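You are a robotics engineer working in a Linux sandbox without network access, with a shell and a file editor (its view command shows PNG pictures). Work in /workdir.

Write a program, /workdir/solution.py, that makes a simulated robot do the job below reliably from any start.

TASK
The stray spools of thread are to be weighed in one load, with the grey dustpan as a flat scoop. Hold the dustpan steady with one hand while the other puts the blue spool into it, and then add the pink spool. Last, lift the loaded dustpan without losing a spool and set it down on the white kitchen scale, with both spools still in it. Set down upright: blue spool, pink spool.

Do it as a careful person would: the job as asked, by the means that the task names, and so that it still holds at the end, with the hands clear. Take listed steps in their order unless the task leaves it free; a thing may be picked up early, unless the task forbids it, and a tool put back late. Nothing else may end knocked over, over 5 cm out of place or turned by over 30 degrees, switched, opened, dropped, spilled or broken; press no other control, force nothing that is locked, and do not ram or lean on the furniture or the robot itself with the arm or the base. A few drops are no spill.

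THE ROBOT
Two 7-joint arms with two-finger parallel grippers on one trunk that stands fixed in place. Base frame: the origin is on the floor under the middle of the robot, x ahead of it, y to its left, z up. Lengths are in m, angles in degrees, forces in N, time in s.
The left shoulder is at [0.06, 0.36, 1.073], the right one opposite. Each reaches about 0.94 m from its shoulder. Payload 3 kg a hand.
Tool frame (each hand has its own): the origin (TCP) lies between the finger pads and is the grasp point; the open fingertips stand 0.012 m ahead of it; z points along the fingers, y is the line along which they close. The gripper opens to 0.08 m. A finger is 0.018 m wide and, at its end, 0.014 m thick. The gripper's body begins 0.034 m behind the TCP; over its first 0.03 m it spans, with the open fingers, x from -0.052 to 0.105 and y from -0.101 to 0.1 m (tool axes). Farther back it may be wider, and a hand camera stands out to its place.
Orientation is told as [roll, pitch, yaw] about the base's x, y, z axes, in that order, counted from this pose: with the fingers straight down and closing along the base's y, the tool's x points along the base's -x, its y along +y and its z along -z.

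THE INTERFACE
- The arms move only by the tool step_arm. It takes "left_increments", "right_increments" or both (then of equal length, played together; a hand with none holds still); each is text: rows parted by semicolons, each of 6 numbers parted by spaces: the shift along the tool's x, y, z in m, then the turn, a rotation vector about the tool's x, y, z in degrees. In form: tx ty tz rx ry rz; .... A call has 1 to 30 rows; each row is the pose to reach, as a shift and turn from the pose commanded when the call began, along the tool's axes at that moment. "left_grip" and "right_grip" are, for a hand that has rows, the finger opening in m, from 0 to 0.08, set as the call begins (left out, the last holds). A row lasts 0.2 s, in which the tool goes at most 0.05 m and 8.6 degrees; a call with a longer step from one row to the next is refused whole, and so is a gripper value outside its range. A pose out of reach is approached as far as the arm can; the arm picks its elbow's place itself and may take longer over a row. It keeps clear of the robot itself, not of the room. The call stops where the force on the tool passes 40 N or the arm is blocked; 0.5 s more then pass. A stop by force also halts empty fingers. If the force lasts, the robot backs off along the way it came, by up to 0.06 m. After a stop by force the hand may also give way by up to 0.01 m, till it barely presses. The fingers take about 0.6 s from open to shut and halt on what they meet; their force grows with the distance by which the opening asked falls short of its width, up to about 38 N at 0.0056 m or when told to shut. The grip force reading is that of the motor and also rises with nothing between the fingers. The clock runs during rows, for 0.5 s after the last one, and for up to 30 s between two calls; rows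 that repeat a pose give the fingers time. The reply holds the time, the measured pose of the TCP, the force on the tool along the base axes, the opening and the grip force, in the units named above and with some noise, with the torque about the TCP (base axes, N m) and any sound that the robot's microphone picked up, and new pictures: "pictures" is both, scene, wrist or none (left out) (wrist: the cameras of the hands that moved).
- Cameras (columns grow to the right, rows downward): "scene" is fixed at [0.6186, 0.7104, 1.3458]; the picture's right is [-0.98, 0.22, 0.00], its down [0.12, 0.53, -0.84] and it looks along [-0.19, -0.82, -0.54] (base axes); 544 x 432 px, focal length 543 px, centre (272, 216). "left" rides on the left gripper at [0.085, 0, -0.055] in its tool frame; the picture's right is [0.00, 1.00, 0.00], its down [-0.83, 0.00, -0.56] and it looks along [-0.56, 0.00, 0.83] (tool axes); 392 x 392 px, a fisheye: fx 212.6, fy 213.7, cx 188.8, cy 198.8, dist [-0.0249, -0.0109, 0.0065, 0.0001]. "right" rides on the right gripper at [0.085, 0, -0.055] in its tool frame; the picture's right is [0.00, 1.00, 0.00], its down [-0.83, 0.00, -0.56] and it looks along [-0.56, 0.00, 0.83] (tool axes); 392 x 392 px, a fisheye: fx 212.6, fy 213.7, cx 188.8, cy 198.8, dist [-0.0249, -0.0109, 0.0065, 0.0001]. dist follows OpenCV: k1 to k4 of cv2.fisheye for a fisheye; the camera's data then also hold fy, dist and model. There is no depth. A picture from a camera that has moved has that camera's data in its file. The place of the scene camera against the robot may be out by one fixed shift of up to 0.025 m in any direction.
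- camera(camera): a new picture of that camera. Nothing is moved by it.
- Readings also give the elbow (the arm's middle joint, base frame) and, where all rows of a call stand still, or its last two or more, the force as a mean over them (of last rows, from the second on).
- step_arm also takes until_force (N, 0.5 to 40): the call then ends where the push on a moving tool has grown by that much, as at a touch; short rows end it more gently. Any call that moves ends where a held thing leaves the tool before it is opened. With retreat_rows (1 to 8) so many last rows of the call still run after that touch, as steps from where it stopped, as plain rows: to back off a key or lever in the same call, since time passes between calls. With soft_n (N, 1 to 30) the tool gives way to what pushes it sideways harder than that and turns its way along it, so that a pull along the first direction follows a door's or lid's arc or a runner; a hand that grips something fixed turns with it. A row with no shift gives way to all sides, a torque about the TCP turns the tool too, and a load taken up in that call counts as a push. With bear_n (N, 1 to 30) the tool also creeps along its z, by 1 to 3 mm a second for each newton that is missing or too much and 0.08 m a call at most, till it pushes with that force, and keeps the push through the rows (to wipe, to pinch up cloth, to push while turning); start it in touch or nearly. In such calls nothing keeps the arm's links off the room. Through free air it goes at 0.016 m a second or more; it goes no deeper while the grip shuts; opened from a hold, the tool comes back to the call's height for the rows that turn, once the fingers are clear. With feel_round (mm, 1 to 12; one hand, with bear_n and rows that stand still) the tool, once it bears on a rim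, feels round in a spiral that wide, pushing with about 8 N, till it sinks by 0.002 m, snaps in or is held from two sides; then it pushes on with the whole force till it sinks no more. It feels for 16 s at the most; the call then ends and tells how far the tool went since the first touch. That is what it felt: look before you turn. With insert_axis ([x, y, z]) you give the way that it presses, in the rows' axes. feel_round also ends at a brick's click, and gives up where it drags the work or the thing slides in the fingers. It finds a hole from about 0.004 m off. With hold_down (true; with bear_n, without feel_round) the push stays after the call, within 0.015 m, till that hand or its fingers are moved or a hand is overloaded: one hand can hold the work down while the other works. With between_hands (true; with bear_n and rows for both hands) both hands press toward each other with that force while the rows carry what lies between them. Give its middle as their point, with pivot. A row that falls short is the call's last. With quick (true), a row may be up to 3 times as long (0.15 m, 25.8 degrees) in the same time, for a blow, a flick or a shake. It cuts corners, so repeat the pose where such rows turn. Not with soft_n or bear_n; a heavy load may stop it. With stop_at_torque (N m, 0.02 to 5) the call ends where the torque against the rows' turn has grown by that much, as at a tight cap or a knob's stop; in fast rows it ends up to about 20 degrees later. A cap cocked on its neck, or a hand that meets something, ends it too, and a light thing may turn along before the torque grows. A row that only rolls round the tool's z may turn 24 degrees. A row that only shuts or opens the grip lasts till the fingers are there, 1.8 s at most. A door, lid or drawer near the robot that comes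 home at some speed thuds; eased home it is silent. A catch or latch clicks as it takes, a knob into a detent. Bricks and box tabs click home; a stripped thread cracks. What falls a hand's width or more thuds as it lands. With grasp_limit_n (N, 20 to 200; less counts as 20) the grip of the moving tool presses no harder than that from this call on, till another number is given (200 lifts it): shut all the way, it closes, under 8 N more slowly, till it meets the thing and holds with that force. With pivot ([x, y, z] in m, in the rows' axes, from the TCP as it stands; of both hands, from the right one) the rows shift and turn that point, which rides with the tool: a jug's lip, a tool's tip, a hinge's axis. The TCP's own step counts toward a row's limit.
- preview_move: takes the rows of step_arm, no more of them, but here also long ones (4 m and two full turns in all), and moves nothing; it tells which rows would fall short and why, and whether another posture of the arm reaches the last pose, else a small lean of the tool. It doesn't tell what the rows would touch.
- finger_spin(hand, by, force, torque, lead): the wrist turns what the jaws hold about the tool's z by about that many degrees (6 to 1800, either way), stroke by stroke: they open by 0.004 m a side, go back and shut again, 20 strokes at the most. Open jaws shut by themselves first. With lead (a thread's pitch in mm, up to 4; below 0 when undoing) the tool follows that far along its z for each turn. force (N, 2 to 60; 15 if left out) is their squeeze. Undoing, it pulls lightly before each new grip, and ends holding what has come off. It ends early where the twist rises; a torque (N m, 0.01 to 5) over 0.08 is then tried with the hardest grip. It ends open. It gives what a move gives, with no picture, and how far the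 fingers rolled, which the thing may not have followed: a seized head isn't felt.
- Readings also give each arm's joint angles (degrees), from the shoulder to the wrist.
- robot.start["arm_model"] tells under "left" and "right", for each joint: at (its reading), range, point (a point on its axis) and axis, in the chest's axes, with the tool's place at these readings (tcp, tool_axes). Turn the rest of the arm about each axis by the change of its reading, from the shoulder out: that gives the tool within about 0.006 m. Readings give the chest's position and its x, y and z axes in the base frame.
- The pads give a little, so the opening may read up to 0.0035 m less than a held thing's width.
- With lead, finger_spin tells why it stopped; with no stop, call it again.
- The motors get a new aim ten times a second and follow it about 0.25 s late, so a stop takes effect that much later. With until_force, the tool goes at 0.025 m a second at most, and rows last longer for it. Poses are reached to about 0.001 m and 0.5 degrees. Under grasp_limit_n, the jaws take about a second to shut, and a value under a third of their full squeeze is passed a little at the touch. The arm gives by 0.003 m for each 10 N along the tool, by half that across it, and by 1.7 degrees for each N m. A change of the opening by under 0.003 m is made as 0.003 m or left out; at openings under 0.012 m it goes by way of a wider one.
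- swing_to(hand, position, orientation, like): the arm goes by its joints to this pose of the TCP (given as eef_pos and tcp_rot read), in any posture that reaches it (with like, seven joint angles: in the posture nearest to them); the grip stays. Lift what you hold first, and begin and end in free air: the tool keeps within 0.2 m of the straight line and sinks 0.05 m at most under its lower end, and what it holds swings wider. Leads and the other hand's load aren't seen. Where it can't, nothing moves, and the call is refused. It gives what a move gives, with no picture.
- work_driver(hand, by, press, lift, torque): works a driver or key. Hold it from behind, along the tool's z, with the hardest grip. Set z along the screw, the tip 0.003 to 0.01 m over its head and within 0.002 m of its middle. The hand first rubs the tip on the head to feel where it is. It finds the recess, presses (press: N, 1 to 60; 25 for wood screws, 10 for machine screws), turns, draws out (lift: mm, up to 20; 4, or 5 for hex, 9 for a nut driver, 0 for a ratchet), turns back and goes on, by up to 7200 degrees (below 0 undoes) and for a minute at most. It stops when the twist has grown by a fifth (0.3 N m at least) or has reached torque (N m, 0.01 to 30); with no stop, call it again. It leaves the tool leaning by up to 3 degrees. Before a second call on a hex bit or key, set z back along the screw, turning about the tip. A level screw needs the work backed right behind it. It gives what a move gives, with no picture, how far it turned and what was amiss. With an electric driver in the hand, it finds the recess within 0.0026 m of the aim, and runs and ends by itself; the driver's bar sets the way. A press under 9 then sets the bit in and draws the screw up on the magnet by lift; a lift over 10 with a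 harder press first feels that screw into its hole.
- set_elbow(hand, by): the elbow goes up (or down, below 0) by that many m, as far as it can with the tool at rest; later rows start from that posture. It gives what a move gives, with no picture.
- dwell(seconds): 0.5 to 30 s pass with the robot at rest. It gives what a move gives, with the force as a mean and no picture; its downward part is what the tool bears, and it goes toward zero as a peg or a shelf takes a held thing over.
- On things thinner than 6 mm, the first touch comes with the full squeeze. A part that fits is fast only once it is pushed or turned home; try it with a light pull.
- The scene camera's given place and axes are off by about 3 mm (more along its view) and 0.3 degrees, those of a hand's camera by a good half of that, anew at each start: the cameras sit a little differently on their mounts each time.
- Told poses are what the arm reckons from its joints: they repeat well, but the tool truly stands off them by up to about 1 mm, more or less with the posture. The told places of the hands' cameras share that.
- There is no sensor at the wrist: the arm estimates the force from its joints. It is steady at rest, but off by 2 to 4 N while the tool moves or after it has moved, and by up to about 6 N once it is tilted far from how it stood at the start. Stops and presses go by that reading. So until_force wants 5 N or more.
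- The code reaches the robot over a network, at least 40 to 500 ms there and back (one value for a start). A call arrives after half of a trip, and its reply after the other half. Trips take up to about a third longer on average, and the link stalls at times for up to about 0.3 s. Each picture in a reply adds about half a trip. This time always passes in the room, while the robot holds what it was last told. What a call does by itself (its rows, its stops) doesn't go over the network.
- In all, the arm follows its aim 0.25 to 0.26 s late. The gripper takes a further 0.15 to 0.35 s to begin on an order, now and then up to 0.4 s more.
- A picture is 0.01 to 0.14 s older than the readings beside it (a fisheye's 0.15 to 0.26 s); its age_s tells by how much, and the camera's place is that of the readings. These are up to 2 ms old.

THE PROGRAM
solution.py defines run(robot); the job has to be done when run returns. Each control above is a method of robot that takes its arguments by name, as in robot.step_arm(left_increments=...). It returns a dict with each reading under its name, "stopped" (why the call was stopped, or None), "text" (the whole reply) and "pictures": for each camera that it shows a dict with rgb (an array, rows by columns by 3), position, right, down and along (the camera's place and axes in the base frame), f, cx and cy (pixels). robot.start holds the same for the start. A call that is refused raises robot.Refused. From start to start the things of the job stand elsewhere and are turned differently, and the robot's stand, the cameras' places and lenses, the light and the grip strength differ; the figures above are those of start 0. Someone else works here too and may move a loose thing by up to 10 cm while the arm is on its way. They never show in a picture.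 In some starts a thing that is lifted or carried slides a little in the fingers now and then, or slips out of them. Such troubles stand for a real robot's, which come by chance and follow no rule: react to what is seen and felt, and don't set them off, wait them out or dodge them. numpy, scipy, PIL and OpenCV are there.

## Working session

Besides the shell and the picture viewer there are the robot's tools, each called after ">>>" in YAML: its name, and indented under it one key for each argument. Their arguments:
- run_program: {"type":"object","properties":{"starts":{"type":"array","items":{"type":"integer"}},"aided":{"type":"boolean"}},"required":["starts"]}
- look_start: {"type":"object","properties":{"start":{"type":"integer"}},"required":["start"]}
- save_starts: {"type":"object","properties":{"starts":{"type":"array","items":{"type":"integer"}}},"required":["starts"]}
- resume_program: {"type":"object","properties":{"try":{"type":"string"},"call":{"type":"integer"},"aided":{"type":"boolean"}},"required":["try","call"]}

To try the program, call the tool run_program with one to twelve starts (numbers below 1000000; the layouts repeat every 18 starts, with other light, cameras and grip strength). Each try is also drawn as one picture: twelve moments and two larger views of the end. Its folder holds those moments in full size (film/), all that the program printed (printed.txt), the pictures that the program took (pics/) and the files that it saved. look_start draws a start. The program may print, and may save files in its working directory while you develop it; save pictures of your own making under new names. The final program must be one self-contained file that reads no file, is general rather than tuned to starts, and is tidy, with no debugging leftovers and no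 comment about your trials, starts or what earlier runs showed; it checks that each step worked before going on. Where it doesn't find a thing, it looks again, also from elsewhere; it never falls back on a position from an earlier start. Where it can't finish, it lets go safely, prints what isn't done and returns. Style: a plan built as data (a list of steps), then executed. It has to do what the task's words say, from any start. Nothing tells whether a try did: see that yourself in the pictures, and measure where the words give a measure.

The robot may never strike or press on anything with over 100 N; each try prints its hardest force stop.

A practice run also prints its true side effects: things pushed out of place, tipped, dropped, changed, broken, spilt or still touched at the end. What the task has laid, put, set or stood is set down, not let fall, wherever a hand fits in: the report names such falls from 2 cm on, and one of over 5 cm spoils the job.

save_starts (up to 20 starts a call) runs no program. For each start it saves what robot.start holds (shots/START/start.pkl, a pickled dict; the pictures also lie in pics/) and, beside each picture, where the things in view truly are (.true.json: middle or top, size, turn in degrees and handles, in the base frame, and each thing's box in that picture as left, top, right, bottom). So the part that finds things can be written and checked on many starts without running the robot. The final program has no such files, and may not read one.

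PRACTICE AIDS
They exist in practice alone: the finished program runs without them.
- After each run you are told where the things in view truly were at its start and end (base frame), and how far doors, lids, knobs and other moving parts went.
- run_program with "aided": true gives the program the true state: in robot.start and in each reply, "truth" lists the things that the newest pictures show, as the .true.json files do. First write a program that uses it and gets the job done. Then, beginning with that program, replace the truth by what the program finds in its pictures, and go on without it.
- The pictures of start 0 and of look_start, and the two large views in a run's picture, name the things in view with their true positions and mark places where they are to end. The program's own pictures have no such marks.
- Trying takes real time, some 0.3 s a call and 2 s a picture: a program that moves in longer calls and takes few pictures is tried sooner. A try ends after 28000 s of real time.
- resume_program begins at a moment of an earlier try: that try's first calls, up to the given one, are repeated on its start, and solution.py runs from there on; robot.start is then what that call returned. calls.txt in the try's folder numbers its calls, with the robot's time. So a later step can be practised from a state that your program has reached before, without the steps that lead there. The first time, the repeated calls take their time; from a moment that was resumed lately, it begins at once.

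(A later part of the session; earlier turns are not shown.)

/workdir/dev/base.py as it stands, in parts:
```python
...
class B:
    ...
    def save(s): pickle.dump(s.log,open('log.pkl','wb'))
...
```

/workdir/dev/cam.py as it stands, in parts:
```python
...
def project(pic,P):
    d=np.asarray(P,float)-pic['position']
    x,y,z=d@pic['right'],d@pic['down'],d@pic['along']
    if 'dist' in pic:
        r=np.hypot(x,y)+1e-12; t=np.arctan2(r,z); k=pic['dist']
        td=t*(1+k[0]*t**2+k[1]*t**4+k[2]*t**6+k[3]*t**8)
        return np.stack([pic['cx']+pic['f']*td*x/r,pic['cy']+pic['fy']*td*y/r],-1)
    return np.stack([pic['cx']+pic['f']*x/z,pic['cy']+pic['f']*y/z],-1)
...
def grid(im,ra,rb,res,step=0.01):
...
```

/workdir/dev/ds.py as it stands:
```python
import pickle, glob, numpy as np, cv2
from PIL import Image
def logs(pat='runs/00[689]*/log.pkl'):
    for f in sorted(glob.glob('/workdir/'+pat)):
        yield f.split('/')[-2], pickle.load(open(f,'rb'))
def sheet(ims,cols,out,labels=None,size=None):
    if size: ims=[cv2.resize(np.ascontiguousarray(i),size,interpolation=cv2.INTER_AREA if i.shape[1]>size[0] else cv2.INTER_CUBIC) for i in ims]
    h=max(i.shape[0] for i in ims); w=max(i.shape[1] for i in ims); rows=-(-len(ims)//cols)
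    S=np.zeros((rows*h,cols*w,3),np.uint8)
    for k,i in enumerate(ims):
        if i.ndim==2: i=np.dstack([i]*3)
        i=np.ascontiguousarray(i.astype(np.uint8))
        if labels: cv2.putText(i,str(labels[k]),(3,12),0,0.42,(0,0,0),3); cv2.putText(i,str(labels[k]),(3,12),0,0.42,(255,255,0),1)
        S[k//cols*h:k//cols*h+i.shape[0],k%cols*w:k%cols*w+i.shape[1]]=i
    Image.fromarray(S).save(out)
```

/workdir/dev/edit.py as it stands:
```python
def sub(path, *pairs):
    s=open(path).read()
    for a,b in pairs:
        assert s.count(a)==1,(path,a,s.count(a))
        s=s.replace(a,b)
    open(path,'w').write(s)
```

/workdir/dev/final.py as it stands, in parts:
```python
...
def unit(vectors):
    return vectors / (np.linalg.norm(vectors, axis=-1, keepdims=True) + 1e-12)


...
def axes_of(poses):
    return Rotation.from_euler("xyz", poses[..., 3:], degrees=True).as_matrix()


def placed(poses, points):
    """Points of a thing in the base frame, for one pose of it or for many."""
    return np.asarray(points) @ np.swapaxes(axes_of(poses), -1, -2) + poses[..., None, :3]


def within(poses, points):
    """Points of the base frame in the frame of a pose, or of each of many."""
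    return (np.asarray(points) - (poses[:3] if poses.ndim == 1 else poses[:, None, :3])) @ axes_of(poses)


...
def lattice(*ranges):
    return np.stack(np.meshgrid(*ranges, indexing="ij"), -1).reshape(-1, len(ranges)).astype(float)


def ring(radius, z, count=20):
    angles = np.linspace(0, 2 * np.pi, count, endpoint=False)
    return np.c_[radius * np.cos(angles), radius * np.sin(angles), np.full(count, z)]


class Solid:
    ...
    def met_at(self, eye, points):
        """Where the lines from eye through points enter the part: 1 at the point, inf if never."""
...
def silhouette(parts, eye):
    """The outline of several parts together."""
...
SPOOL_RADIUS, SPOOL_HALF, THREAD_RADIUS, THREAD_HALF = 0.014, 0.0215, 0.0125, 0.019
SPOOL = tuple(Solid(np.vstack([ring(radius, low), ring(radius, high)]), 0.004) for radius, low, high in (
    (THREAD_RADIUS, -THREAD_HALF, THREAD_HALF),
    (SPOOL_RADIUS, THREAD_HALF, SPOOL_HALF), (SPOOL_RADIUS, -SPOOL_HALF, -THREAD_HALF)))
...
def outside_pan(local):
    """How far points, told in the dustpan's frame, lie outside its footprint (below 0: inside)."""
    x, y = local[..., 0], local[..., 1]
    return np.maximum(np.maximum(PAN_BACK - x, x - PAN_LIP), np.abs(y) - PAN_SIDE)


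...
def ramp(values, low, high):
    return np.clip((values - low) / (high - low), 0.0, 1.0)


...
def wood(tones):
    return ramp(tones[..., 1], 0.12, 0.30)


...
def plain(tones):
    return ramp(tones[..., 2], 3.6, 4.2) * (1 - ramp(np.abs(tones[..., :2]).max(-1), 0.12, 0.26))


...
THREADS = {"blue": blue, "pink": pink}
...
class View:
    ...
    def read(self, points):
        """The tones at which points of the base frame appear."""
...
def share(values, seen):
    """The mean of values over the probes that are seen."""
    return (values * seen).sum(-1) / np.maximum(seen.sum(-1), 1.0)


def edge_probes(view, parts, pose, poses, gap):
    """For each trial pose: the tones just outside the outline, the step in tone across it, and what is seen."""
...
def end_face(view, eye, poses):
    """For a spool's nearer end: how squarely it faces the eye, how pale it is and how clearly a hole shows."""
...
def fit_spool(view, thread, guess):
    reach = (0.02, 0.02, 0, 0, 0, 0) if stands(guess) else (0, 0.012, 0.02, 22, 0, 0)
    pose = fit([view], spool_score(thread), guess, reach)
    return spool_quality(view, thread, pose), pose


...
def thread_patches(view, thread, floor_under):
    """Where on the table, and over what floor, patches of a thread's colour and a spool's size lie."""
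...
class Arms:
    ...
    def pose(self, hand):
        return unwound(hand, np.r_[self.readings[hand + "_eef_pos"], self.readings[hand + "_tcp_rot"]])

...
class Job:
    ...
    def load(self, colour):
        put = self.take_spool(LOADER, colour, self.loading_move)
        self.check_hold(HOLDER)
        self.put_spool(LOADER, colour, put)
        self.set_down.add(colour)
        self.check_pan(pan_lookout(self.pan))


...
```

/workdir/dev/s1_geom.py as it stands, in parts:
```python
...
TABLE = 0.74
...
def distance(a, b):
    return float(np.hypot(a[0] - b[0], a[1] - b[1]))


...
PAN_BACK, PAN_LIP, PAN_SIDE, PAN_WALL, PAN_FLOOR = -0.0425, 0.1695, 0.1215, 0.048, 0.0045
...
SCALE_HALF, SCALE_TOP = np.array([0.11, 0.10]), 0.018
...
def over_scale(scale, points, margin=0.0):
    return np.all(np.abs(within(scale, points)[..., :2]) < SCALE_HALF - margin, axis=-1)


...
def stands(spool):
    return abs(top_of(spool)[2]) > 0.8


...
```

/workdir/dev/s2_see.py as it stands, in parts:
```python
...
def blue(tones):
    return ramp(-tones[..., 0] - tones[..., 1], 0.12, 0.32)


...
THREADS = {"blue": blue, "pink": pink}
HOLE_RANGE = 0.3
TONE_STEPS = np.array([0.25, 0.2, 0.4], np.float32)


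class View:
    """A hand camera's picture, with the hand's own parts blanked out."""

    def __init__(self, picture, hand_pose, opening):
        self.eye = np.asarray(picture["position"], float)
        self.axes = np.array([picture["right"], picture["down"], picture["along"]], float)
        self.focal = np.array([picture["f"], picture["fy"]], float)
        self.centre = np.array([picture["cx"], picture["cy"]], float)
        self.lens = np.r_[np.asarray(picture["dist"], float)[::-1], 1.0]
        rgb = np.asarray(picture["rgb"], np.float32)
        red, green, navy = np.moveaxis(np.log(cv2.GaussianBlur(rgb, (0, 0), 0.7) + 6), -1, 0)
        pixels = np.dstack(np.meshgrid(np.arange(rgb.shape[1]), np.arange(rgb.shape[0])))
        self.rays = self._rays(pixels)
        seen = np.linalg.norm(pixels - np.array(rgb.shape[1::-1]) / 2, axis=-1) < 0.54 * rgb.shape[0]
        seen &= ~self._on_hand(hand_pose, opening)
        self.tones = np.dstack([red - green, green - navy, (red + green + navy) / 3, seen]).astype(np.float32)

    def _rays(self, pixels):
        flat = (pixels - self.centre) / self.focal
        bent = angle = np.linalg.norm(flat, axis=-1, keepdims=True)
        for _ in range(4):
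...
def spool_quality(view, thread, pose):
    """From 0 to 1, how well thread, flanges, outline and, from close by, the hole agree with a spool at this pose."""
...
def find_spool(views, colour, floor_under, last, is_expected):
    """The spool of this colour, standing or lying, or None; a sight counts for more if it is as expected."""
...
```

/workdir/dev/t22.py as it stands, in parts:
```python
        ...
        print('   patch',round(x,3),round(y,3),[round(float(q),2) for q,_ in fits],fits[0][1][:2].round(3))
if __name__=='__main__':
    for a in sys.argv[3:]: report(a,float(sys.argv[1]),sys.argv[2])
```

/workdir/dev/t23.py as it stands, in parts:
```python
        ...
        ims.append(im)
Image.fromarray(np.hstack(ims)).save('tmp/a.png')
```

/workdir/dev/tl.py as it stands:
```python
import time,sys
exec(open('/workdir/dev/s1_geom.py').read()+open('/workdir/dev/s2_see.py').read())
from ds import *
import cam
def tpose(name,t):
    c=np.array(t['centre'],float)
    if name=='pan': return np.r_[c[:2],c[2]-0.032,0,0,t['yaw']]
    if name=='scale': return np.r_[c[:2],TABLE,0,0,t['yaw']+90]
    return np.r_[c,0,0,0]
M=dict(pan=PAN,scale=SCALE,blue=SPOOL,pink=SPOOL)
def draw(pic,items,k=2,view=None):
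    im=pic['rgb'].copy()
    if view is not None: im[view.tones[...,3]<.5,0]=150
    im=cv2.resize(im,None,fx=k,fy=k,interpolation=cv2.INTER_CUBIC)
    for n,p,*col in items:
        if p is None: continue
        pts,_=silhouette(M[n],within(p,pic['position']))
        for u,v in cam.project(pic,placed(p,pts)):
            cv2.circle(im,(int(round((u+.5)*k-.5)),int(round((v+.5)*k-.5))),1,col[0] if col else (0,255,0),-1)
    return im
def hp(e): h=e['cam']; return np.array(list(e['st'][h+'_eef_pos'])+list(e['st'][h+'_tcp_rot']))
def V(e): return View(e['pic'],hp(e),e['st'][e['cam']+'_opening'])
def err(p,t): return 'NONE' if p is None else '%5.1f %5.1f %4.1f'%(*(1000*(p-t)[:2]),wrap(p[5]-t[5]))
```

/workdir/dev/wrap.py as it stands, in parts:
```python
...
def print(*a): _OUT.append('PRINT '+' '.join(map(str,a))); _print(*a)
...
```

>>> run_program:
  starts: [1,3,12,16]
  aided: true

```text
start 1: the program ran to its end; ended at 389 s after 215 calls; force stops 0; side effects: none; picture: runs/035_start1/film.png
truly, at the start (base frame, m): dustpan middle [0.383, 0.324, 0.772], turned -89.0 degrees; thread spool middle [0.45, -0.178, 0.761], turned -48.0 degrees; dustpan top [0.384, 0.286, 0.745], turned -89.0 degrees; thread spool middle [0.34, -0.008, 0.761], turned -179.0 degrees; kitchen scale pan top [0.713, -0.17, 0.758], turned -90.0 degrees; kitchen scale tare button middle [0.613, -0.235, 0.759], slid to -0.0 (shut 0.0, open 0.002); kitchen scale middle [0.695, -0.17, 0.749], turned -90.0 degrees; lint roller middle [0.672, 0.523, 0.763], turned -69.0 degrees; lot card middle [0.885, -0.13, 0.741], turned -93.0 degrees; sticky roll middle [0.752, 0.553, 0.763], turned to -0.0 degrees (shut 0.0, open 360.0); ink pad middle [0.975, -0.285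, 0.748], turned -90.0 degrees; flat poly bag middle [0.773, 0.13, 0.742], its own corners [[0.586, 0.254, 0.744], [0.595, -0.005, 0.747], [0.968, 0.007, 0.74], [0.959, 0.267, 0.741]], 100% lying open
truly, at the end (base frame, m): dustpan middle [0.689, -0.167, 0.79], turned -4.0 degrees; thread spool middle [0.758, -0.13, 0.783], turned -139.0 degrees; dustpan top [0.727, -0.17, 0.763], turned -4.0 degrees; thread spool middle [0.753, -0.21, 0.783], turned -86.0 degrees; kitchen scale pan top [0.713, -0.17, 0.758], turned -90.0 degrees; kitchen scale tare button middle [0.613, -0.235, 0.759], slid to -0.0 (shut 0.0, open 0.002); kitchen scale middle [0.695, -0.17, 0.749], turned -90.0 degrees; lint roller middle [0.672, 0.523, 0.763], turned -69.0 degrees; lot card middle [0.885, -0.13, 0.741], turned -93.0 degrees; flat poly bag middle [0.773, 0.13, 0.742], its own corners [[0.586, 0.254, 0.744], [0.595, -0.005, 0.747], [0.968, 0.007, 0.74], [0.959, 0.267, 0.741]], 100% lying open; ink pad middle [0.975, -0.285, 0.748], turned -90.0 degrees; sticky roll middle [0.752, 0.553, 0.763], turned to -0.0 degrees (shut 0.0, open 360.0)
truly, parts that move: kitchen scale tare button slides from 0 (shut) to 2 (open) mm: -0 at the start, -0 to -0 on the way, -0 at the end; sticky roll turns from 0 (shut) to 360 (open) degrees: -0 at the start, -0 to -0 on the way, -0 at the end
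Trouble: the left hand is empty but should hold the dustpan.
Trouble: practice topple blue.
practice hang
Done: the dustpan is on the scale with both spools upright in it.

start 3: the program ran to its end; ended at 320 s after 186 calls; force stops 0; side effects: none; picture: runs/035_start3/film.png
truly, at the start (base frame, m): dustpan middle [0.48, 0.258, 0.772], turned -90.0 degrees; thread spool middle [0.471, -0.249, 0.761], turned 109.0 degrees; dustpan top [0.48, 0.22, 0.745], turned -90.0 degrees; thread spool middle [0.383, -0.092, 0.761], turned -165.0 degrees; kitchen scale pan top [0.763, -0.22, 0.758], turned -90.0 degrees; kitchen scale tare button middle [0.663, -0.285, 0.759], slid to -0.0 (shut 0.0, open 0.002); flat poly bag middle [0.822, 0.081, 0.742], its own corners [[0.636, 0.204, 0.744], [0.645, -0.055, 0.747], [1.018, -0.043, 0.74], [1.009, 0.217, 0.741]], 100% lying open; kitchen scale middle [0.745, -0.22, 0.749], turned -90.0 degrees; lint roller middle [0.721, 0.473, 0.763], turned -69.0 degrees; sticky roll middle [0.801, 0.503, 0.763], turned to -0.0 degrees (shut 0.0, open 360.0)
truly, at the end (base frame, m): dustpan middle [0.74, -0.154, 0.79], turned -45.0 degrees; thread spool middle [0.818, -0.169, 0.783], turned -180.0 degrees; dustpan top [0.767, -0.181, 0.763], turned -45.0 degrees; thread spool middle [0.761, -0.228, 0.783], turned 177.0 degrees; kitchen scale pan top [0.763, -0.22, 0.758], turned -90.0 degrees; kitchen scale tare button middle [0.663, -0.285, 0.759], slid to -0.0 (shut 0.0, open 0.002); kitchen scale middle [0.745, -0.22, 0.749], turned -90.0 degrees; lot card middle [0.935, -0.18, 0.741], turned -93.0 degrees; lint roller middle [0.721, 0.473, 0.763], turned -69.0 degrees; flat poly bag middle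 [0.822, 0.081, 0.742], its own corners [[0.636, 0.204, 0.744], [0.645, -0.055, 0.747], [1.018, -0.043, 0.74], [1.009, 0.217, 0.74]], 100% lying open; ink pad middle [1.025, -0.335, 0.748], turned -90.0 degrees
truly, parts that move: kitchen scale tare button slides from 0 (shut) to 2 (open) mm: -0 at the start, -0 to -0 on the way, -0 at the end; sticky roll turns from 0 (shut) to 360 (open) degrees: -0 at the start, -0 to -0 on the way, -0 at the end
Trouble: the left hand is empty but should hold the dustpan.
Trouble: the right hand lost sight of what it was going for.
practice hang
Done: the dustpan is on the scale with both spools upright in it.

start 12: the program ran to its end; ended at 456 s after 227 calls; force stops 0; side effects: none; picture: runs/035_start12/film.png
truly, at the start (base frame, m): dustpan middle [0.358, 0.371, 0.772], turned -88.0 degrees; thread spool middle [0.325, -0.26, 0.761], turned 24.0 degrees; dustpan top [0.359, 0.333, 0.745], turned -88.0 degrees; thread spool middle [0.381, 0.099, 0.761], turned -3.0 degrees; kitchen scale pan top [0.663, -0.17, 0.758], turned -90.0 degrees; kitchen scale tare button middle [0.563, -0.235, 0.759], slid to -0.0 (shut 0.0, open 0.002); lint roller middle [0.621, 0.523, 0.763], turned -69.0 degrees; kitchen scale middle [0.645, -0.17, 0.749], turned -90.0 degrees; sticky roll middle [0.701, 0.553, 0.763], turned to -0.0 degrees (shut 0.0, open 360.0)
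truly, at the end (base frame, m): dustpan middle [0.639, -0.169, 0.79], turned -5.0 degrees; thread spool middle [0.706, -0.134, 0.783], turned 77.0 degrees; dustpan top [0.677, -0.172, 0.763], turned -5.0 degrees; thread spool middle [0.703, -0.214, 0.783], turned 94.0 degrees; kitchen scale pan top [0.663, -0.17, 0.758], turned -90.0 degrees; kitchen scale tare button middle [0.563, -0.235, 0.759], slid to -0.0 (shut 0.0, open 0.002); kitchen scale middle [0.645, -0.17, 0.749], turned -90.0 degrees; lint roller middle [0.621, 0.523, 0.763], turned -69.0 degrees; lot card middle [0.835, -0.13, 0.741], turned -93.0 degrees; sticky roll middle [0.701, 0.553, 0.763], turned to -0.0 degrees (shut 0.0, open 360.0); flat poly bag middle [0.722, 0.131, 0.742], its own corners [[0.536, 0.254, 0.744], [0.545, -0.005, 0.747], [0.918, 0.007, 0.74], [0.909, 0.267, 0.741]], 100% lying open; ink pad middle [0.925, -0.285, 0.748], turned -90.0 degrees
truly, parts that move: kitchen scale tare button slides from 0 (shut) to 2 (open) mm: -0 at the start, -0 to -0 on the way, -0 at the end; sticky roll turns from 0 (shut) to 360 (open) degrees: -0 at the start, -0 to -0 on the way, -0 at the end
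Trouble: practice topple blue.
Trouble: the right hand lost sight of what it was going for.
practice hang
Done: the dustpan is on the scale with both spools upright in it.

start 16: the program ran to its end; ended at 346 s after 212 calls; force stops 0; side effects: none; picture: runs/035_start16/film.png
truly, at the start (base frame, m): dustpan middle [0.48, 0.258, 0.772], turned -90.0 degrees; thread spool middle [0.555, -0.244, 0.761], turned 133.0 degrees; dustpan top [0.48, 0.22, 0.745], turned -90.0 degrees; thread spool middle [0.401, -0.24, 0.761], turned 55.0 degrees; kitchen scale pan top [0.763, -0.22, 0.758], turned -90.0 degrees; kitchen scale tare button middle [0.663, -0.285, 0.759], slid to -0.0 (shut 0.0, open 0.002); lint roller middle [0.721, 0.473, 0.763], turned -69.0 degrees; kitchen scale middle [0.745, -0.22, 0.749], turned -90.0 degrees; flat poly bag middle [0.822, 0.081, 0.742], its own corners [[0.636, 0.204, 0.744], [0.645, -0.055, 0.747], [1.018, -0.043, 0.74], [1.009, 0.217, 0.741]], 100% lying open; sticky roll middle [0.801, 0.503, 0.763], turned to -0.0 degrees (shut 0.0, open 360.0)
truly, at the end (base frame, m): dustpan middle [0.741, -0.155, 0.79], turned -45.0 degrees; thread spool middle [0.82, -0.172, 0.783], turned 146.0 degrees; dustpan top [0.767, -0.182, 0.763], turned -45.0 degrees; thread spool middle [0.756, -0.227, 0.783], turned 41.0 degrees; kitchen scale pan top [0.763, -0.22, 0.758], turned -90.0 degrees; kitchen scale tare button middle [0.663, -0.285, 0.759], slid to -0.0 (shut 0.0, open 0.002); kitchen scale middle [0.745, -0.22, 0.749], turned -90.0 degrees; lot card middle [0.935, -0.18, 0.741], turned -93.0 degrees; lint roller middle [0.721, 0.473, 0.763], turned -69.0 degrees; flat poly bag middle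 [0.822, 0.081, 0.742], its own corners [[0.636, 0.204, 0.744], [0.645, -0.055, 0.747], [1.018, -0.043, 0.74], [1.009, 0.217, 0.74]], 100% lying open; ink pad middle [1.025, -0.335, 0.748], turned -90.0 degrees
truly, parts that move: kitchen scale tare button slides from 0 (shut) to 2 (open) mm: -0 at the start, -0 to -0 on the way, -0 at the end; sticky roll turns from 0 (shut) to 360 (open) degrees: -0 at the start, -0 to -0 on the way, -0 at the end
Trouble: practice topple blue.
practice hang
Trouble: the left hand is empty but should hold the dustpan.
Done: the dustpan is on the scale with both spools upright in it.
```

```bash
cd /workdir; for s in 1 3; do echo == $s; grep -B12 -m1 "PRINT Trouble: the left" runs/035_start$s/trace.txt | sed 's/ q \[[-0-9, ]*\]//' | cut -c1-230; done; echo; grep -A8 "practice hang" runs/035_start1/trace.txt | sed 's/ q \[[-0-9, ]*\]//' | cut -c1-200
```

```text
== 1
5 t=9.0 hold_pan/straddle_handle/grip l [0.42, 0.25, 1.0804] [0.1, 0.1, -0.2] op 0.0501 F [0.0, 1.2, 0.6]  
6 t=12.5 hold_pan/straddle_handle/approach/look_from/travel l [0.383, 0.3731, 0.9703] [-0.1, -0.2, -88.5] op 0.0501 F [0.1, 1.4, 1.0]  
7 LOOK#2 left hold_pan/straddle_handle/approach/look_from/look
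   SEE pan [0.381, 0.324, 0.74, 0.0, 0.0, -88.782] q [0.88 0.95] err -1.7 0.1 yaw 0.2 tilt 0
8 t=16.2 hold_pan/straddle_handle/approach/reach/move l [0.3783, 0.4649, 0.8601] [0.1, -14.5, -88.5] op 0.0501 F [-0.5, -0.6, 2.1]  
9 LOOK#3 left hold_pan/straddle_handle/approach/look
   SEE pan [0.381, 0.324, 0.74, 0.0, 0.0, -89.209] q [0.92 0.73] err -2.3 0.5 yaw -0.2 tilt 0
10 t=18.5 hold_pan/straddle_handle/approach/wait r [0.4199, -0.18, 1.0804] [0.2, -0.1, -0.1] op 0.0800 F [0.3, 0.4, -1.2]  
11 LOOK#4 left hold_pan/straddle_handle/approach/look
   SEE pan [0.381, 0.324, 0.74, 0.0, 0.0, -89.295] q [0.92 0.73] err -2.4 0.4 yaw -0.3 tilt 0
12 t=23.8 hold_pan/straddle_handle/feel/move l [0.3787, 0.4637, 0.7898] [-0.1, -15.0, -89.5] op 0.0501 F [-1.8, -1.6, 3.0]  
13 t=25.4 hold_pan/close_on/grip l [0.3787, 0.4635, 0.7898] [-0.1, -15.0, -89.5] op 0.0000 F [-1.8, -1.4, 3.0]  
PRINT Trouble: the left hand is empty but should hold the dustpan.
== 3
9 t=23.9 hold_pan/straddle_handle/grip l [0.4201, 0.2503, 1.0803] [0.2, 0.0, 0.0] op 0.0500 F [0.7, 1.2, -0.7]  
10 t=27.2 hold_pan/straddle_handle/approach/look_from/travel l [0.4788, 0.3063, 0.9702] [-0.1, -0.2, -89.6] op 0.0500 F [-1.1, -0.4, 0.6]  
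11 LOOK#4 left hold_pan/straddle_handle/approach/look_from/look
   SEE pan [0.476, 0.259, 0.74, 0.0, 0.0, -90.254] q [0.9  0.95] err -4.2 1.0 yaw -0.3 tilt 0
12 t=30.7 hold_pan/straddle_handle/approach/reach/move l [0.4761, 0.3994, 0.8598] [0.2, -14.7, -90.4] op 0.0500 F [1.1, -1.5, 0.5]  
13 LOOK#5 left hold_pan/straddle_handle/approach/look
   SEE pan [0.476, 0.26, 0.74, 0.0, 0.0, -90.339] q [0.9  0.73] err -4.2 1.7 yaw -0.3 tilt 0
14 t=32.8 hold_pan/straddle_handle/approach/wait r [0.3999, -0.36, 0.9601] [-0.2, 0.0, 70.2] op 0.0801 F [0.4, -0.5, -0.8]  
15 LOOK#6 left hold_pan/straddle_handle/approach/look
   SEE pan [0.476, 0.26, 0.74, 0.0, 0.0, -90.34] q [0.91 0.73] err -4.1 1.6 yaw -0.3 tilt 0
16 t=38.0 hold_pan/straddle_handle/feel/move l [0.477, 0.399, 0.7905] [0.0, -15.1, -90.3] op 0.0500 F [-0.9, -0.6, 1.2]  
17 t=39.3 hold_pan/close_on/grip l [0.477, 0.399, 0.7904] [0.0, -15.1, -90.3] op 0.0000 F [-0.8, -0.6, 1.3]  
PRINT Trouble: the left hand is empty but should hold the dustpan.

PRINT practice hang
144 t=281.5 load/put_spool/move r [0.3879, 0.1904, 0.819] [0.0, 0.1, 91.3] op 0.0218 F [0.7, -1.2, -1.2]  
145 LOOK#38 right load/put_spool/look
146 t=283.4 load/put_spool/close_on/grip r [0.3879, 0.1905, 0.8188] [0.0, 0.1, 91.3] op 0.0166 F [0.6, -1.3, -1.1]  
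147 t=286.8 load/put_spool/lower_spool/feel/move r [0.388, 0.191, 0.7741] [0.0, 0.1, 91.3] op 0.0166 F [-0.4, -1.5, 0.1] STOP stopped in row 12 (right hand): the force on the tool changed by as much a
148 t=288.5 load/put_spool/lower_spool/release/grip r [0.388, 0.1909, 0.774] [0.0, 0.1, 91.3] op 0.0216 F [0.0, -1.1, -1.7]  
149 t=290.1 load/put_spool/lower_spool/feel/move r [0.3876, 0.19, 0.7685] [0.0, 0.2, 91.3] op 0.0216 F [1.0, -1.1, -1.6]  
150 t=291.6 load/put_spool/lower_spool/release/grip r [0.3876, 0.1901, 0.7686] [0.0, 0.1, 91.3] op 0.0416 F [0.9, -1.1, -1.7]  
151 t=293.6 load/put_spool/move r [0.3874, 0.1909, 0.8184] [0.0, 0.1, 91.3] op 0.0416 F [0.2, -2.1, -2.3]  
```

```bash
cd /workdir; for s in 3 12; do echo == $s; grep -B34 -m1 "PRINT Trouble: the right hand lost" runs/035_start$s/trace.txt | grep "SEE\|LOOK" | sed 's/ q \[[-0-9, ]*\]//' | cut -c1-150; done
```

```text
== 3
49 LOOK#17 right take_spool/approach/look_from/look
   SEE blue [0.472, -0.249, 0.762, 0.0, 0.0, 0.0] q 0.36  err 1.0 -0.1 tilt 0
51 LOOK#18 right take_spool/approach/look
   SEE blue None q  
53 LOOK#19 right take_spool/approach/look
   SEE blue None q  
56 LOOK#20 right take_spool/approach/look_from/look
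   SEE blue [0.472, -0.249, 0.762, 0.0, 0.0, 0.0] q 0.37  err 1.2 -0.0 tilt 0
58 LOOK#21 right take_spool/approach/look
   SEE blue None q  
60 LOOK#22 right take_spool/approach/look
   SEE blue None q  
63 LOOK#23 right take_spool/approach/look_from/look
   SEE blue [0.472, -0.249, 0.762, 0.0, 0.0, 0.0] q 0.40  err 0.7 -0.5 tilt 0
65 LOOK#24 right take_spool/approach/look
   SEE blue None q  
67 LOOK#25 right take_spool/approach/look
   SEE blue [0.473, -0.249, 0.762, 0.0, 0.0, 0.0] q 0.36  err 1.6 -0.3 tilt 0
== 12
71 LOOK#19 left hold_pan/straddle_handle/approach/look
   SEE pan [0.351, 0.37, 0.74, 0.0, 0.0, -88.402] q [0.89 0.73] err -3.7 -0.8 yaw -0.4 tilt 0
75 LOOK#20 right hold_pan/check_pan/look_from/look
   SEE pan [0.354, 0.371, 0.74, 0.0, 0.0, -88.337] q [0.75 0.89] err 1.3 0.2 yaw -0.3 tilt 0
78 LOOK#21 right load/take_spool/approach/look_from/look
   SEE blue [0.323, -0.05, 0.762, 0.0, 0.0, 0.0] q 0.36  err 0.8 2.0 tilt 0
80 LOOK#22 right load/take_spool/approach/look
   SEE blue None q  
82 LOOK#23 right load/take_spool/approach/look
   SEE blue None q  
85 LOOK#24 right load/take_spool/approach/look_from/look
   SEE blue None q  
87 LOOK#25 right load/take_spool/approach/look_from/look
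   SEE blue None q  
89 LOOK#26 right load/take_spool/approach/look
   SEE blue None q  
91 LOOK#27 right load/take_spool/approach/look
   SEE blue None q  
```

```bash
cd /workdir; for s in 1 3; do grep -A22 -m1 "PRINT Trouble: the left" runs/035_start$s/trace.txt | grep "SEE pan" | cut -c1-150; done; cat > dev/t26.py <<'E'
# RUN:look:colour ... -> crops with the standing fit and the parts of its quality
import sys; sys.path.insert(0,'dev')
from tl import *
from PIL import Image
def parts(view,thread,pose):
    eye = within(pose, view.eye)
    near = view.rays @ unit(pose[:3] - view.eye) > np.cos(0.036 / np.linalg.norm(eye))
    tones = view.tones[near]
    depths = np.array([part.met_at(eye, eye + view.rays[near] @ axes_of(pose)) for part in SPOOL])
    hit = np.isfinite(depths.min(0))
    wound, seen = hit & (depths.argmin(0) == 0), tones[:, 3]
    _, step, edge_seen = edge_probes(view, SPOOL, pose, pose, 0.0025)
    shaded = 0.5 * (1 - ramp(tones[:, 2], 3.8, 4.2)) * (1 - wood(tones))
    overlap = share(np.maximum(thread(tones), shaded) * wound, np.maximum(thread(tones), wound) * seen)
    facing, _, hole = end_face(view, eye, pose)
    fl=share(plain(tones), seen * (hit & ~wound))
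    d=dict(overlap=overlap,fl=fl,facing=facing,hole=hole,edges=share(step,edge_seen),seen=edge_seen.mean(),dist=np.linalg.norm(eye))
    return ' '.join('%s %.2f'%kv for kv in d.items())+' wound %s flange %s'%(np.median(tones[wound],0)[:3].round(2),np.median(tones[hit&~wound],0)[:3].round(2))
if __name__=='__main__':
  ims=[]
  for a in sys.argv[1:]:
    r,i,col=a.split(':'); e=pickle.load(open('runs/%s/log.pkl'%r,'rb'))[int(i)]; v=V(e); t=e['known'][col]['centre']
    print(a,'patches',[np.round(p[:2],3).tolist() for p in thread_patches(v,THREADS[col],lambda p:t[2]-.7615)],t)
    q,p=fit_spool(v,THREADS[col],np.r_[t,0,0,0]); print('   %.2f'%q,parts(v,THREADS[col],p))
    c=cam.project(e['pic'],p[None,:3])[0].astype(int); r=int(9/np.linalg.norm(p[:3]-v.eye)); k=300/(2*r)
    im=cv2.resize(np.pad(e['pic']['rgb'],((99,99),(99,99),(0,0)))[c[1]-r+99:c[1]+r+99,c[0]-r+99:c[0]+r+99],(300,300),interpolation=cv2.INTER_CUBIC)
    for u in cam.project(e['pic'],placed(p,silhouette(SPOOL,within(p,v.eye))[0])): cv2.circle(im,tuple(((u-c+r+.5)*k).astype(int)),1,(255,255,0),-1)
    ims.append(im)
  Image.fromarray(np.hstack(ims)).save('tmp/a.png')
E
python dev/t26.py 035_start3:17:blue 035_start3:18:blue 035_start12:21:blue 035_start12:22:blue 035_start12:24:blue
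```

```text
   SEE pan [0.424, 0.256, 0.74, 0.0, 0.0, -88.804] q [0.91 1.6 ] err -0.8 -0.5 yaw -0.8 tilt 0
   SEE pan [0.424, 0.258, 0.74, 0.0, 0.0, -88.814] q [0.88 0.96] err -1.4 0.7 yaw -0.8 tilt 0
   SEE pan [0.424, 0.258, 0.74, 0.0, 0.0, -88.983] q [0.91 0.73] err -1.4 0.6 yaw -1.0 tilt 0
   SEE pan [0.456, 0.194, 0.74, 0.0, 0.0, -89.717] q [0.88 1.87] err -0.7 -2.6 yaw 0.3 tilt 0
   SEE pan [0.457, 0.194, 0.74, 0.0, 0.0, -89.665] q [0.84 2.22] err -0.4 -2.6 yaw 0.3 tilt 0
035_start3:17:blue patches [[0.465, -0.256]] [0.471, -0.249, 0.761]
   0.36 overlap 0.40 fl 0.94 facing 1.00 hole 1.00 edges 0.97 seen 1.00 dist 0.25 wound [ 0.05 -0.13  4.01] flange [0.06 0.06 5.49]
035_start3:18:blue patches [] [0.471, -0.249, 0.761]
   0.32 overlap 0.36 fl 0.91 facing 1.00 hole 1.00 edges 0.99 seen 1.00 dist 0.15 wound [ 0.06 -0.1   3.89] flange [0.08 0.09 4.67]
035_start12:21:blue patches [[0.328, -0.06]] [0.322, -0.052, 0.761]
   0.36 overlap 0.39 fl 0.94 facing 1.00 hole 1.00 edges 0.97 seen 1.00 dist 0.24 wound [ 0.03 -0.11  3.85] flange [0.01 0.02 5.54]
035_start12:22:blue patches [] [0.318, -0.142, 0.761]
   0.35 overlap 0.37 fl 0.93 facing 1.00 hole 1.00 edges 0.99 seen 1.00 dist 0.12 wound [ 0.   -0.15  4.03] flange [0.03 0.04 4.72]
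035_start12:24:blue patches [] [0.318, -0.142, 0.761]
   0.29 overlap 0.32 fl 0.94 facing 1.00 hole 1.00 edges 0.97 seen 1.00 dist 0.21 wound [ 0.04 -0.08  3.96] flange [0.04 0.04 5.09]
```

View /workdir/tmp/a.png

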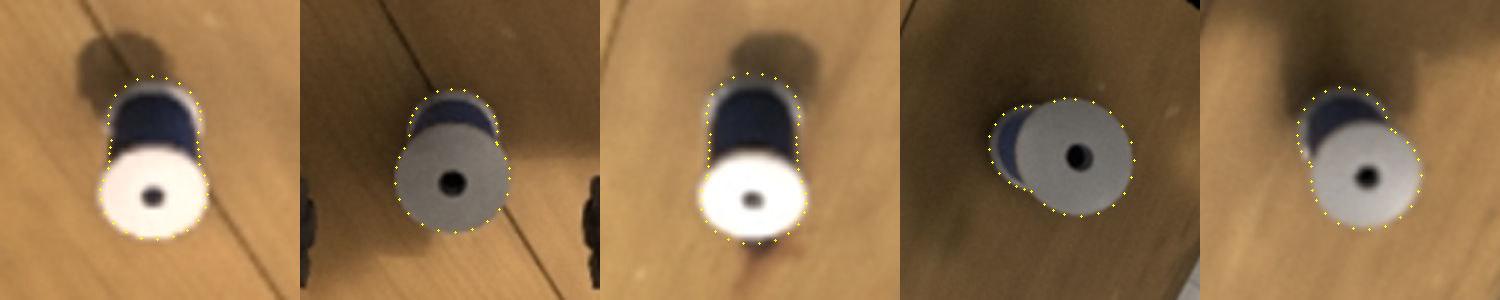

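```bash
cd /workdir; cat > dev/t27.py <<'E'
# per look: tones of blue winding, spool top, pan floor, wood, hand body
import sys; sys.path.insert(0,'dev')
from tl import *
from multiprocessing import Pool
def job(f):
    out=[]
    for i,e in enumerate(pickle.load(open(f,'rb'))):
        if not isinstance(e,dict) or 'known' not in e or 'st' not in e: continue
        if 'sag' in e['tag'] or 'grip_to_lift' in e['tag']: continue
        K=e['known']
        if not all(k in K for k in('pan','scale','blue','pink')): continue
        v=V(e); T=v.tones; r=dict(f=f.split('/')[1],i=i,cam=e['cam'],tag=e['tag'])
        w=(wood(T)>.99)&(T[...,3]>0)
        r['wood']=np.median(T[w],0)[:3] if w.sum()>500 else None
        r['body']=np.median(T[355:380,150:240].reshape(-1,4),0)[:3]
        pan=tpose('pan',K['pan']); t=v.read(placed(pan,lattice(np.linspace(-.02,.165,25),np.linspace(-.1,.1,25),[.0045]))); t=t[t[:,3]>0]
        r['pan']=(np.median(t,0)[:3],np.percentile(-t[:,0]-t[:,1],85)) if len(t)>300 and K['pan']['tilt']<3 else None
        for col in('blue','pink'):
            r[col]=None
            p=np.r_[K[col]['centre'],0,0,0]; eye=within(p,v.eye)
            if K[col]['tilt']<3 and np.linalg.norm(eye)<.45 and v.read(p[None,:3])[0,3]:
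                q,p=fit_spool(v,THREADS[col],p); eye=within(p,v.eye)
                near = v.rays @ unit(p[:3] - v.eye) > np.cos(0.036 / np.linalg.norm(eye))
                d=np.array([part.met_at(eye, eye + v.rays[near] @ axes_of(p)) for part in SPOOL]); wd=np.isfinite(d.min(0))&(d.argmin(0)==0)
                top=v.read(placed(p,ring(.0085,SPOOL_HALF,12)))
                if wd.sum()>20 and top[:,3].all() and (plain(top).mean()>.5): r[col]=dict(w=T[near][wd][:,:3],top=np.median(top,0)[:3],q=q,dist=np.linalg.norm(eye),inpan=outside_pan(within(pan,p[:3]))<0)
        out.append(r)
    return out
fs=sorted(sum([glob.glob('runs/%s*/log.pkl'%r) for r in sys.argv[1:]],[]))
cv2.setNumThreads(1)
with Pool() as P: R=sum(P.map(job,fs,1),[])
pickle.dump(R,open('tmp/tones.pkl','wb')); print(len(R))
E
time timeout 570 python dev/t27.py 035 025 024 023 022 021 017 016
```

```text
2238
real	2m7.978s
user	4m2.205s
sys	0m8.779s
```

```bash
cd /workdir; cat > dev/t28.py <<'E'
import pickle,numpy as np,collections
import matplotlib; matplotlib.use('Agg'); import matplotlib.pyplot as plt
R=pickle.load(open('tmp/tones.pkl','rb'))
B=lambda t:-t[...,0]-t[...,1]
fig,ax=plt.subplots(2,3,figsize=(15,9))
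for k,ref in enumerate(('wood','body')):
    a=ax[k,0]
    x=[(B(r[ref]),B(r['pan'][0]),r['pan'][1]) for r in R if r['pan'] and r[ref] is not None]; x=np.array(x)
    a.plot(x[:,0],x[:,1],'k.',ms=2); a.plot(x[:,0],x[:,2],'r.',ms=2)
    c=np.polyfit(x[:,0],x[:,1],1); print(ref,'pan fit',c.round(3),'res',np.std(x[:,1]-np.polyval(c,x[:,0])).round(3),'raw',x[:,1].std().round(3))
    y=np.array([(B(r[ref]),np.percentile(B(r['blue']['w']),70),r['blue']['q'],r['blue']['inpan'],B(r['blue']['top'])) for r in R if r['blue'] and r[ref] is not None])
    a.plot(y[:,0],y[:,1],'b.',ms=3); a.set_title(ref+': log(B/R) pan median(k), pan 85%(r), blue 70%(b)'); a.set_ylim(-.4,1); a.grid()
    ax[k,1].scatter(y[:,0],y[:,2],c=y[:,3],s=5); ax[k,1].set_title('blue quality'); ax[k,1].grid()
    z=np.array([(B(r[ref]),r['pink']['q'],r['pink']['inpan']) for r in R if r['pink'] and r[ref] is not None]); ax[k,2].scatter(z[:,0],z[:,1],c=z[:,2],s=5); ax[k,2].set_title('pink quality'); ax[k,2].grid()
plt.tight_layout(); plt.savefig('tmp/a.png',dpi=80)
W=np.array([r['wood'] for r in R if r['wood'] is not None]); print('wood',np.percentile(W,[1,10,50,90,99],0).round(2))
g=collections.defaultdict(list)
for r in R:
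    if r['wood'] is not None: g[r['f'],r['cam']].append(np.r_[r['wood'][:2],r['body'][:2]])
print('within-try sd wood rg,gb / body rg,gb',np.mean([np.std(v,0) for v in g.values()],0).round(3),'between',np.std([np.mean(v,0) for v in g.values()],0).round(3))
E
python dev/t28.py
```

```text
Traceback (most recent call last):
  File "/workdir/dev/t28.py", line 2, in <module>
    import matplotlib; matplotlib.use('Agg'); import matplotlib.pyplot as plt
    ^^^^^^^^^^^^^^^^^
ModuleNotFoundError: No module named 'matplotlib'
```

View /workdir/tmp/a.png

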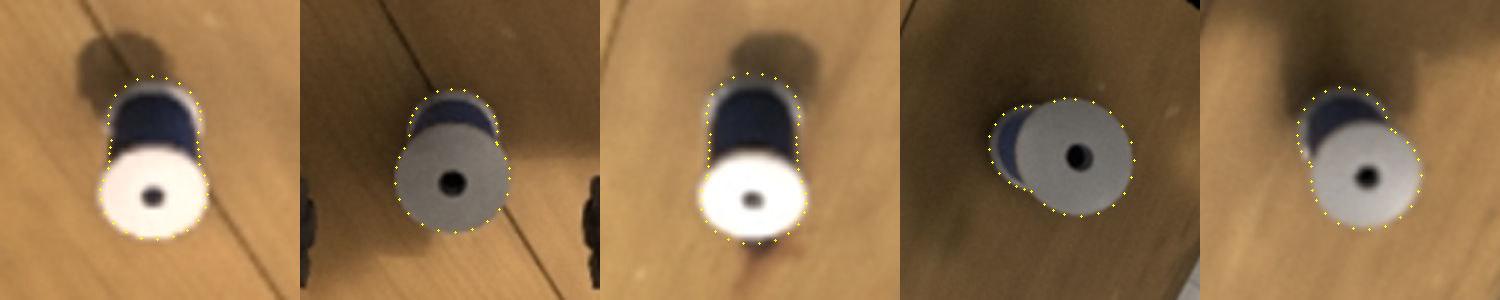

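```bash
cd /workdir; cat > dev/t28.py <<'E'
import pickle,numpy as np,collections
R=pickle.load(open('tmp/tones.pkl','rb'))
B=lambda t:-t[...,0]-t[...,1]
g=collections.defaultdict(list)
for r in R:
    if r['wood'] is not None and r['cam']=='right': g[r['f']].append(r)
rows=[]
for f,v in g.items():
    b=[r['blue'] for r in v if r['blue']]; p=[r['pan'] for r in v if r['pan']]; k=[r['pink'] for r in v if r['pink']]
    if not b or not p or not k: continue
    rows.append((np.median([B(x[0]) for x in p]),f,np.max([x[1] for x in p]),np.median([B(r['wood']) for r in v]),np.std([B(r['wood']) for r in v]),np.median([B(r['body']) for r in v]),np.std([B(r['body']) for r in v]),
      min(np.percentile(B(x['w']),70) for x in b),np.median([np.percentile(B(x['w']),70) for x in b]),min(x['q'] for x in b),min(x['q'] for x in k),np.median([r['wood'][2] for r in v])))
rows.sort()
print('pan  try  pan85max  wood sd  body sd  blue70min med  qblue qpink light')
for r in rows[:14]+rows[14:-8:8]+rows[-8:]: print('%5.2f %-12s'%r[:2],' '.join('%5.2f'%x for x in r[2:]))
A=np.array([(r[0],)+r[2:] for r in rows]); print(len(A),np.corrcoef(A.T)[[0,6]].round(2))
for j in(2,4): c=np.polyfit(A[:,j],A[:,0],1); print(c.round(3),np.std(A[:,0]-np.polyval(c,A[:,j])).round(3),A[:,0].std().round(3))
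print('lowest blue'); 
for r in sorted(rows,key=lambda r:r[7])[:8]: print('%5.2f %-12s'%r[:2],' '.join('%5.2f'%x for x in r[2:]))
E
python dev/t28.py
```

```text
pan  try  pan85max  wood sd  body sd  blue70min med  qblue qpink light
-0.14 025_start50  -0.12 -0.83  0.02 -0.21  0.05  0.32  0.55  0.48  0.35  4.56
-0.14 024_start15  -0.12 -0.84  0.02 -0.28  0.08 -0.10  0.52  0.10  0.20  4.71
-0.14 021_start15  -0.11 -0.87  0.03 -0.27  0.07 -0.12  0.66  0.03  0.42  4.64
-0.12 035_start3   -0.10 -0.81  0.03 -0.18  0.06  0.10  0.23  0.23  0.19  4.77
-0.12 024_start3   -0.10 -0.82  0.02 -0.22  0.09  0.13  0.53  0.23  0.17  4.76
-0.12 023_start3   -0.10 -0.81  0.03 -0.19  0.04  0.16  0.51  0.26  0.19  4.76
-0.12 021_start3   -0.09 -0.81  0.03 -0.31  0.07  0.15  0.32  0.27  0.11  4.84
-0.11 021_start7   -0.08 -0.81  0.02 -0.20  0.06 -0.13  0.48  0.06  0.44  4.69
-0.08 025_start51  -0.06 -0.77  0.02 -0.18  0.07 -0.03  0.58  0.14  0.47  4.58
-0.06 017_start45  -0.04 -0.75  0.02 -0.14  0.03 -0.04  0.38  0.16  0.50  4.66
-0.05 016_start25  -0.03 -0.75  0.02 -0.15  0.05  0.24  0.61  0.32  0.50  4.59
-0.05 016_start21  -0.04 -0.75  0.02 -0.17  0.08  0.30  0.63  0.38  0.30  4.60
-0.05 023_start14  -0.03 -0.74  0.01 -0.12  0.07  0.29  0.57  0.38  0.14  4.61
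-0.04 017_start41  -0.03 -0.75  0.03 -0.18  0.06  0.45  0.69  0.54  0.56  4.58
-0.04 022_start14  -0.03 -0.74  0.02 -0.13  0.07  0.30  0.58  0.37  0.07  4.67
-0.04 017_start48  -0.02 -0.72  0.03 -0.21  0.07  0.04  0.65  0.01  0.45  4.55
-0.01 017_start43   0.00 -0.71  0.02 -0.09  0.05  0.25  0.57  0.35  0.50  4.62
 0.00 022_start16   0.02 -0.69  0.02 -0.08  0.06  0.45  0.73  0.51  0.21  4.60
 0.03 025_start59   0.05 -0.66  0.02 -0.08  0.06  0.42  0.74  0.53  0.51  4.84
 0.06 016_start23   0.08 -0.65  0.02 -0.11  0.06  0.50  0.80  0.57  0.50  4.56
 0.07 024_start13   0.11 -0.63  0.03 -0.03  0.08  0.08  0.60  0.00  0.00  4.69
 0.07 023_start10   0.09 -0.62  0.02 -0.05  0.08  0.17  0.69  0.20  0.50  4.62
 0.07 017_start40   0.10 -0.63  0.02 -0.02  0.04  0.26  0.78  0.37  0.38  4.46
 0.09 016_start27   0.10 -0.60  0.02  0.01  0.04  0.18  0.73  0.24  0.40  4.77
 0.09 025_start54   0.12 -0.59  0.02  0.01  0.02  0.51  0.82  0.55  0.47  4.66
 0.10 022_start8    0.12 -0.60  0.02 -0.04  0.06  0.04  0.53  0.00  0.44  4.72
 0.10 016_start33   0.12 -0.60  0.02 -0.03  0.06  0.11  0.70  0.11  0.37  4.50
 0.10 024_start8    0.11 -0.60  0.02 -0.06  0.08  0.04  0.79  0.00  0.44  4.54
68 [[ 1.    0.99  0.99 -0.33  0.88 -0.1   0.33  0.57  0.1   0.04 -0.14]
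 [ 0.33  0.32  0.34 -0.15  0.37 -0.29  1.    0.43  0.92 -0.02 -0.05]]
[0.962 0.67 ] 0.008 0.063
[0.774 0.083] 0.03 0.063
lowest blue
-0.11 021_start7   -0.08 -0.81  0.02 -0.20  0.06 -0.13  0.48  0.06  0.44  4.69
-0.04 035_start12  -0.02 -0.73  0.02 -0.18  0.09 -0.13  0.39  0.00  0.43  4.67
-0.14 021_start15  -0.11 -0.87  0.03 -0.27  0.07 -0.12  0.66  0.03  0.42  4.64
-0.14 024_start15  -0.12 -0.84  0.02 -0.28  0.08 -0.10  0.52  0.10  0.20  4.71
-0.06 017_start45  -0.04 -0.75  0.02 -0.14  0.03 -0.04  0.38  0.16  0.50  4.66
 0.03 017_start44   0.05 -0.67  0.01 -0.11  0.08 -0.03  0.71  0.00  0.40  4.53
-0.08 025_start51  -0.06 -0.77  0.02 -0.18  0.07 -0.03  0.58  0.14  0.47  4.58
-0.04 024_start12  -0.01 -0.75  0.02 -0.21  0.09 -0.02  0.72  0.00  0.42  4.66
```

```bash
cd /workdir; python - <<'E'
import pickle,numpy as np
R=pickle.load(open('tmp/tones.pkl','rb'))
x=np.array([np.r_[r['wood'][:2],r['pan'][0][:2]] for r in R if r['pan'] and r['wood'] is not None])
print('wood - pan',np.median(x[:,:2]-x[:,2:],0).round(3),np.std(x[:,:2]-x[:,2:],0).round(3),'wood range',np.percentile(x[:,:2],[0.5,50,99.5],0).round(2))
y=np.array([np.r_[r['wood'][:2],r['blue']['top']] for r in R if r['blue'] and r['wood'] is not None and r['blue']['top'][2]<5.3])
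print('wood - top',np.median(y[:,:2]-y[:,2:4],0).round(3))
print('looks without wood',sum(r['wood'] is None for r in R))
for col in('blue','pink'):
    P=[np.median(r[col]['w'],0)[:2]-(r['wood'][:2]-np.median(x[:,:2]-x[:,2:],0)) for r in R if r[col] and r['wood'] is not None]
    print(col,np.percentile(P,[1,5,25,50,95],0).round(2).T)
E
```

```text
wood - pan [0.231 0.48 ] [0.006 0.02 ] wood range [[0.17 0.38]
 [0.24 0.48]
 [0.31 0.59]]
wood - top [0.225 0.44 ]
looks without wood 0
blue [[-0.35 -0.28 -0.2  -0.15  0.01]
 [-0.5  -0.46 -0.37 -0.31 -0.04]]
pink [[ 0.07  0.2   0.35  0.44  0.55]
 [-0.14 -0.11 -0.06 -0.01  0.09]]
```

```bash
cd /workdir; cp dev/s2_see.py tmp/s2_before_wb.py; cat dev/s1_geom.py dev/s2_see.py > dev/see_old.py; python - <<'E'
import sys; sys.path.insert(0,'dev')
from edit import sub
sub('dev/s2_see.py',
("""        self.tones = np.dstack([red - green, green - navy, (red + green + navy) / 3, seen]).astype(np.float32)
""","""        self.tones = np.dstack([red - green, green - navy, (red + green + navy) / 3, seen]).astype(np.float32)
        table = self.tones[seen & (wood(self.tones) > 0.99), :2]
        if len(table) > 2000:
            self.tones[..., :2] -= np.clip(np.median(table, axis=0) - WOOD_TONE, -0.12, 0.12)
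"""),
("""with the hand's own parts blanked out.""","""with its colour cast taken out by the table and the hand's own parts blanked out."""),
("""HOLE_RANGE = 0.3
""","""HOLE_RANGE = 0.3
WOOD_TONE = (0.23, 0.47)
"""),
("return ramp(-tones[..., 0] - tones[..., 1], 0.12, 0.32)","return ramp(-tones[..., 0] - tones[..., 1], 0.06, 0.22)"))
E
cat dev/s1_geom.py dev/s2_see.py > dev/see_new.py
cat > dev/t29.py <<'E'
# find_spool of a module on logged looks with truth -> tmp/spool_<module>.pkl
import sys,importlib; sys.path.insert(0,'dev')
from tl import *
from multiprocessing import Pool
m=importlib.import_module(sys.argv[1])
def job(f):
    out={}
    for i,e in enumerate(pickle.load(open(f,'rb'))):
        if 'sag' in e['tag'] or 'grip_to_lift' in e['tag'] or 'straddle' in e['tag'] or e['tag'].endswith('put_spool/look'): continue
        K=e['known']
        if not all(k in K for k in('pan','scale','blue','pink')): continue
        v=m.View(e['pic'],hp(e),e['st'][e['cam']+'_opening']); pan=tpose('pan',K['pan']); sc=tpose('scale',K['scale'])
        def floor(p):
            if outside_pan(within(pan,p))<0: return pan[2]-TABLE+PAN_FLOOR
            return SCALE_TOP if over_scale(sc,p) else 0.
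        for col,th in m.THREADS.items():
            p=m.find_spool([v],col,floor,None,lambda p:False); t=K[col]
            if p is None: r=('none',0,0)
            else:
                d=distance(p,t['centre'])
                r=('false' if d>.03 else 'posture' if stands(p)!=(t['tilt']<30 or t['tilt']>150) else 'ok',float(m.spool_quality(v,th,p)),d)
            out[f.split('/')[1],i,col]=r+(e['tag'][-44:],t['tilt'])
    return out
fs=sorted(sum([glob.glob('runs/%s*/log.pkl'%r) for r in sys.argv[2:]],[]))
cv2.setNumThreads(1)
R={}
with Pool() as P:
    for r in P.map(job,fs,1): R.update(r)
pickle.dump(R,open('tmp/spool_%s.pkl'%sys.argv[1],'wb')); print(len(R))
E
cat > dev/t30.py <<'E'
import pickle,sys,numpy as np
from collections import Counter
a,b=(pickle.load(open('tmp/spool_%s.pkl'%n,'rb')) for n in sys.argv[1:3])
for col in('blue','pink'):
    K=[k for k in a if k[2]==col and k in b]; print(col,dict(Counter((a[k][0],b[k][0]) for k in K)))
    both=[k for k in K if a[k][0]==b[k][0]=='ok']
    for R in(a,b): print('   q',np.percentile([R[k][1] for k in both],[1,5,25,50]).round(2),'err',np.percentile([R[k][2] for k in both],[50,95,99]).round(4))
    for k in K:
        if a[k][0]!=b[k][0] and b[k][0] in('false','posture') or (a[k][0],b[k][0])==('ok','none') and a[k][1]>.4: print('    ',k,a[k][0],round(a[k][1],2),b[k][0],round(b[k][1],2),round(b[k][2],3),b[k][3:])
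E
(time python dev/t29.py see_old 035 025 024 023 021 017; time python dev/t29.py see_new 035 025 024 023 021 017; python dev/t30.py see_old see_new) 2>&1 | grep -v "^user\|^sys\|^$"
```

```text
Still running in the background as job /tmp/bash_jobs.1000/a6f6330081de (pid 10873).
```

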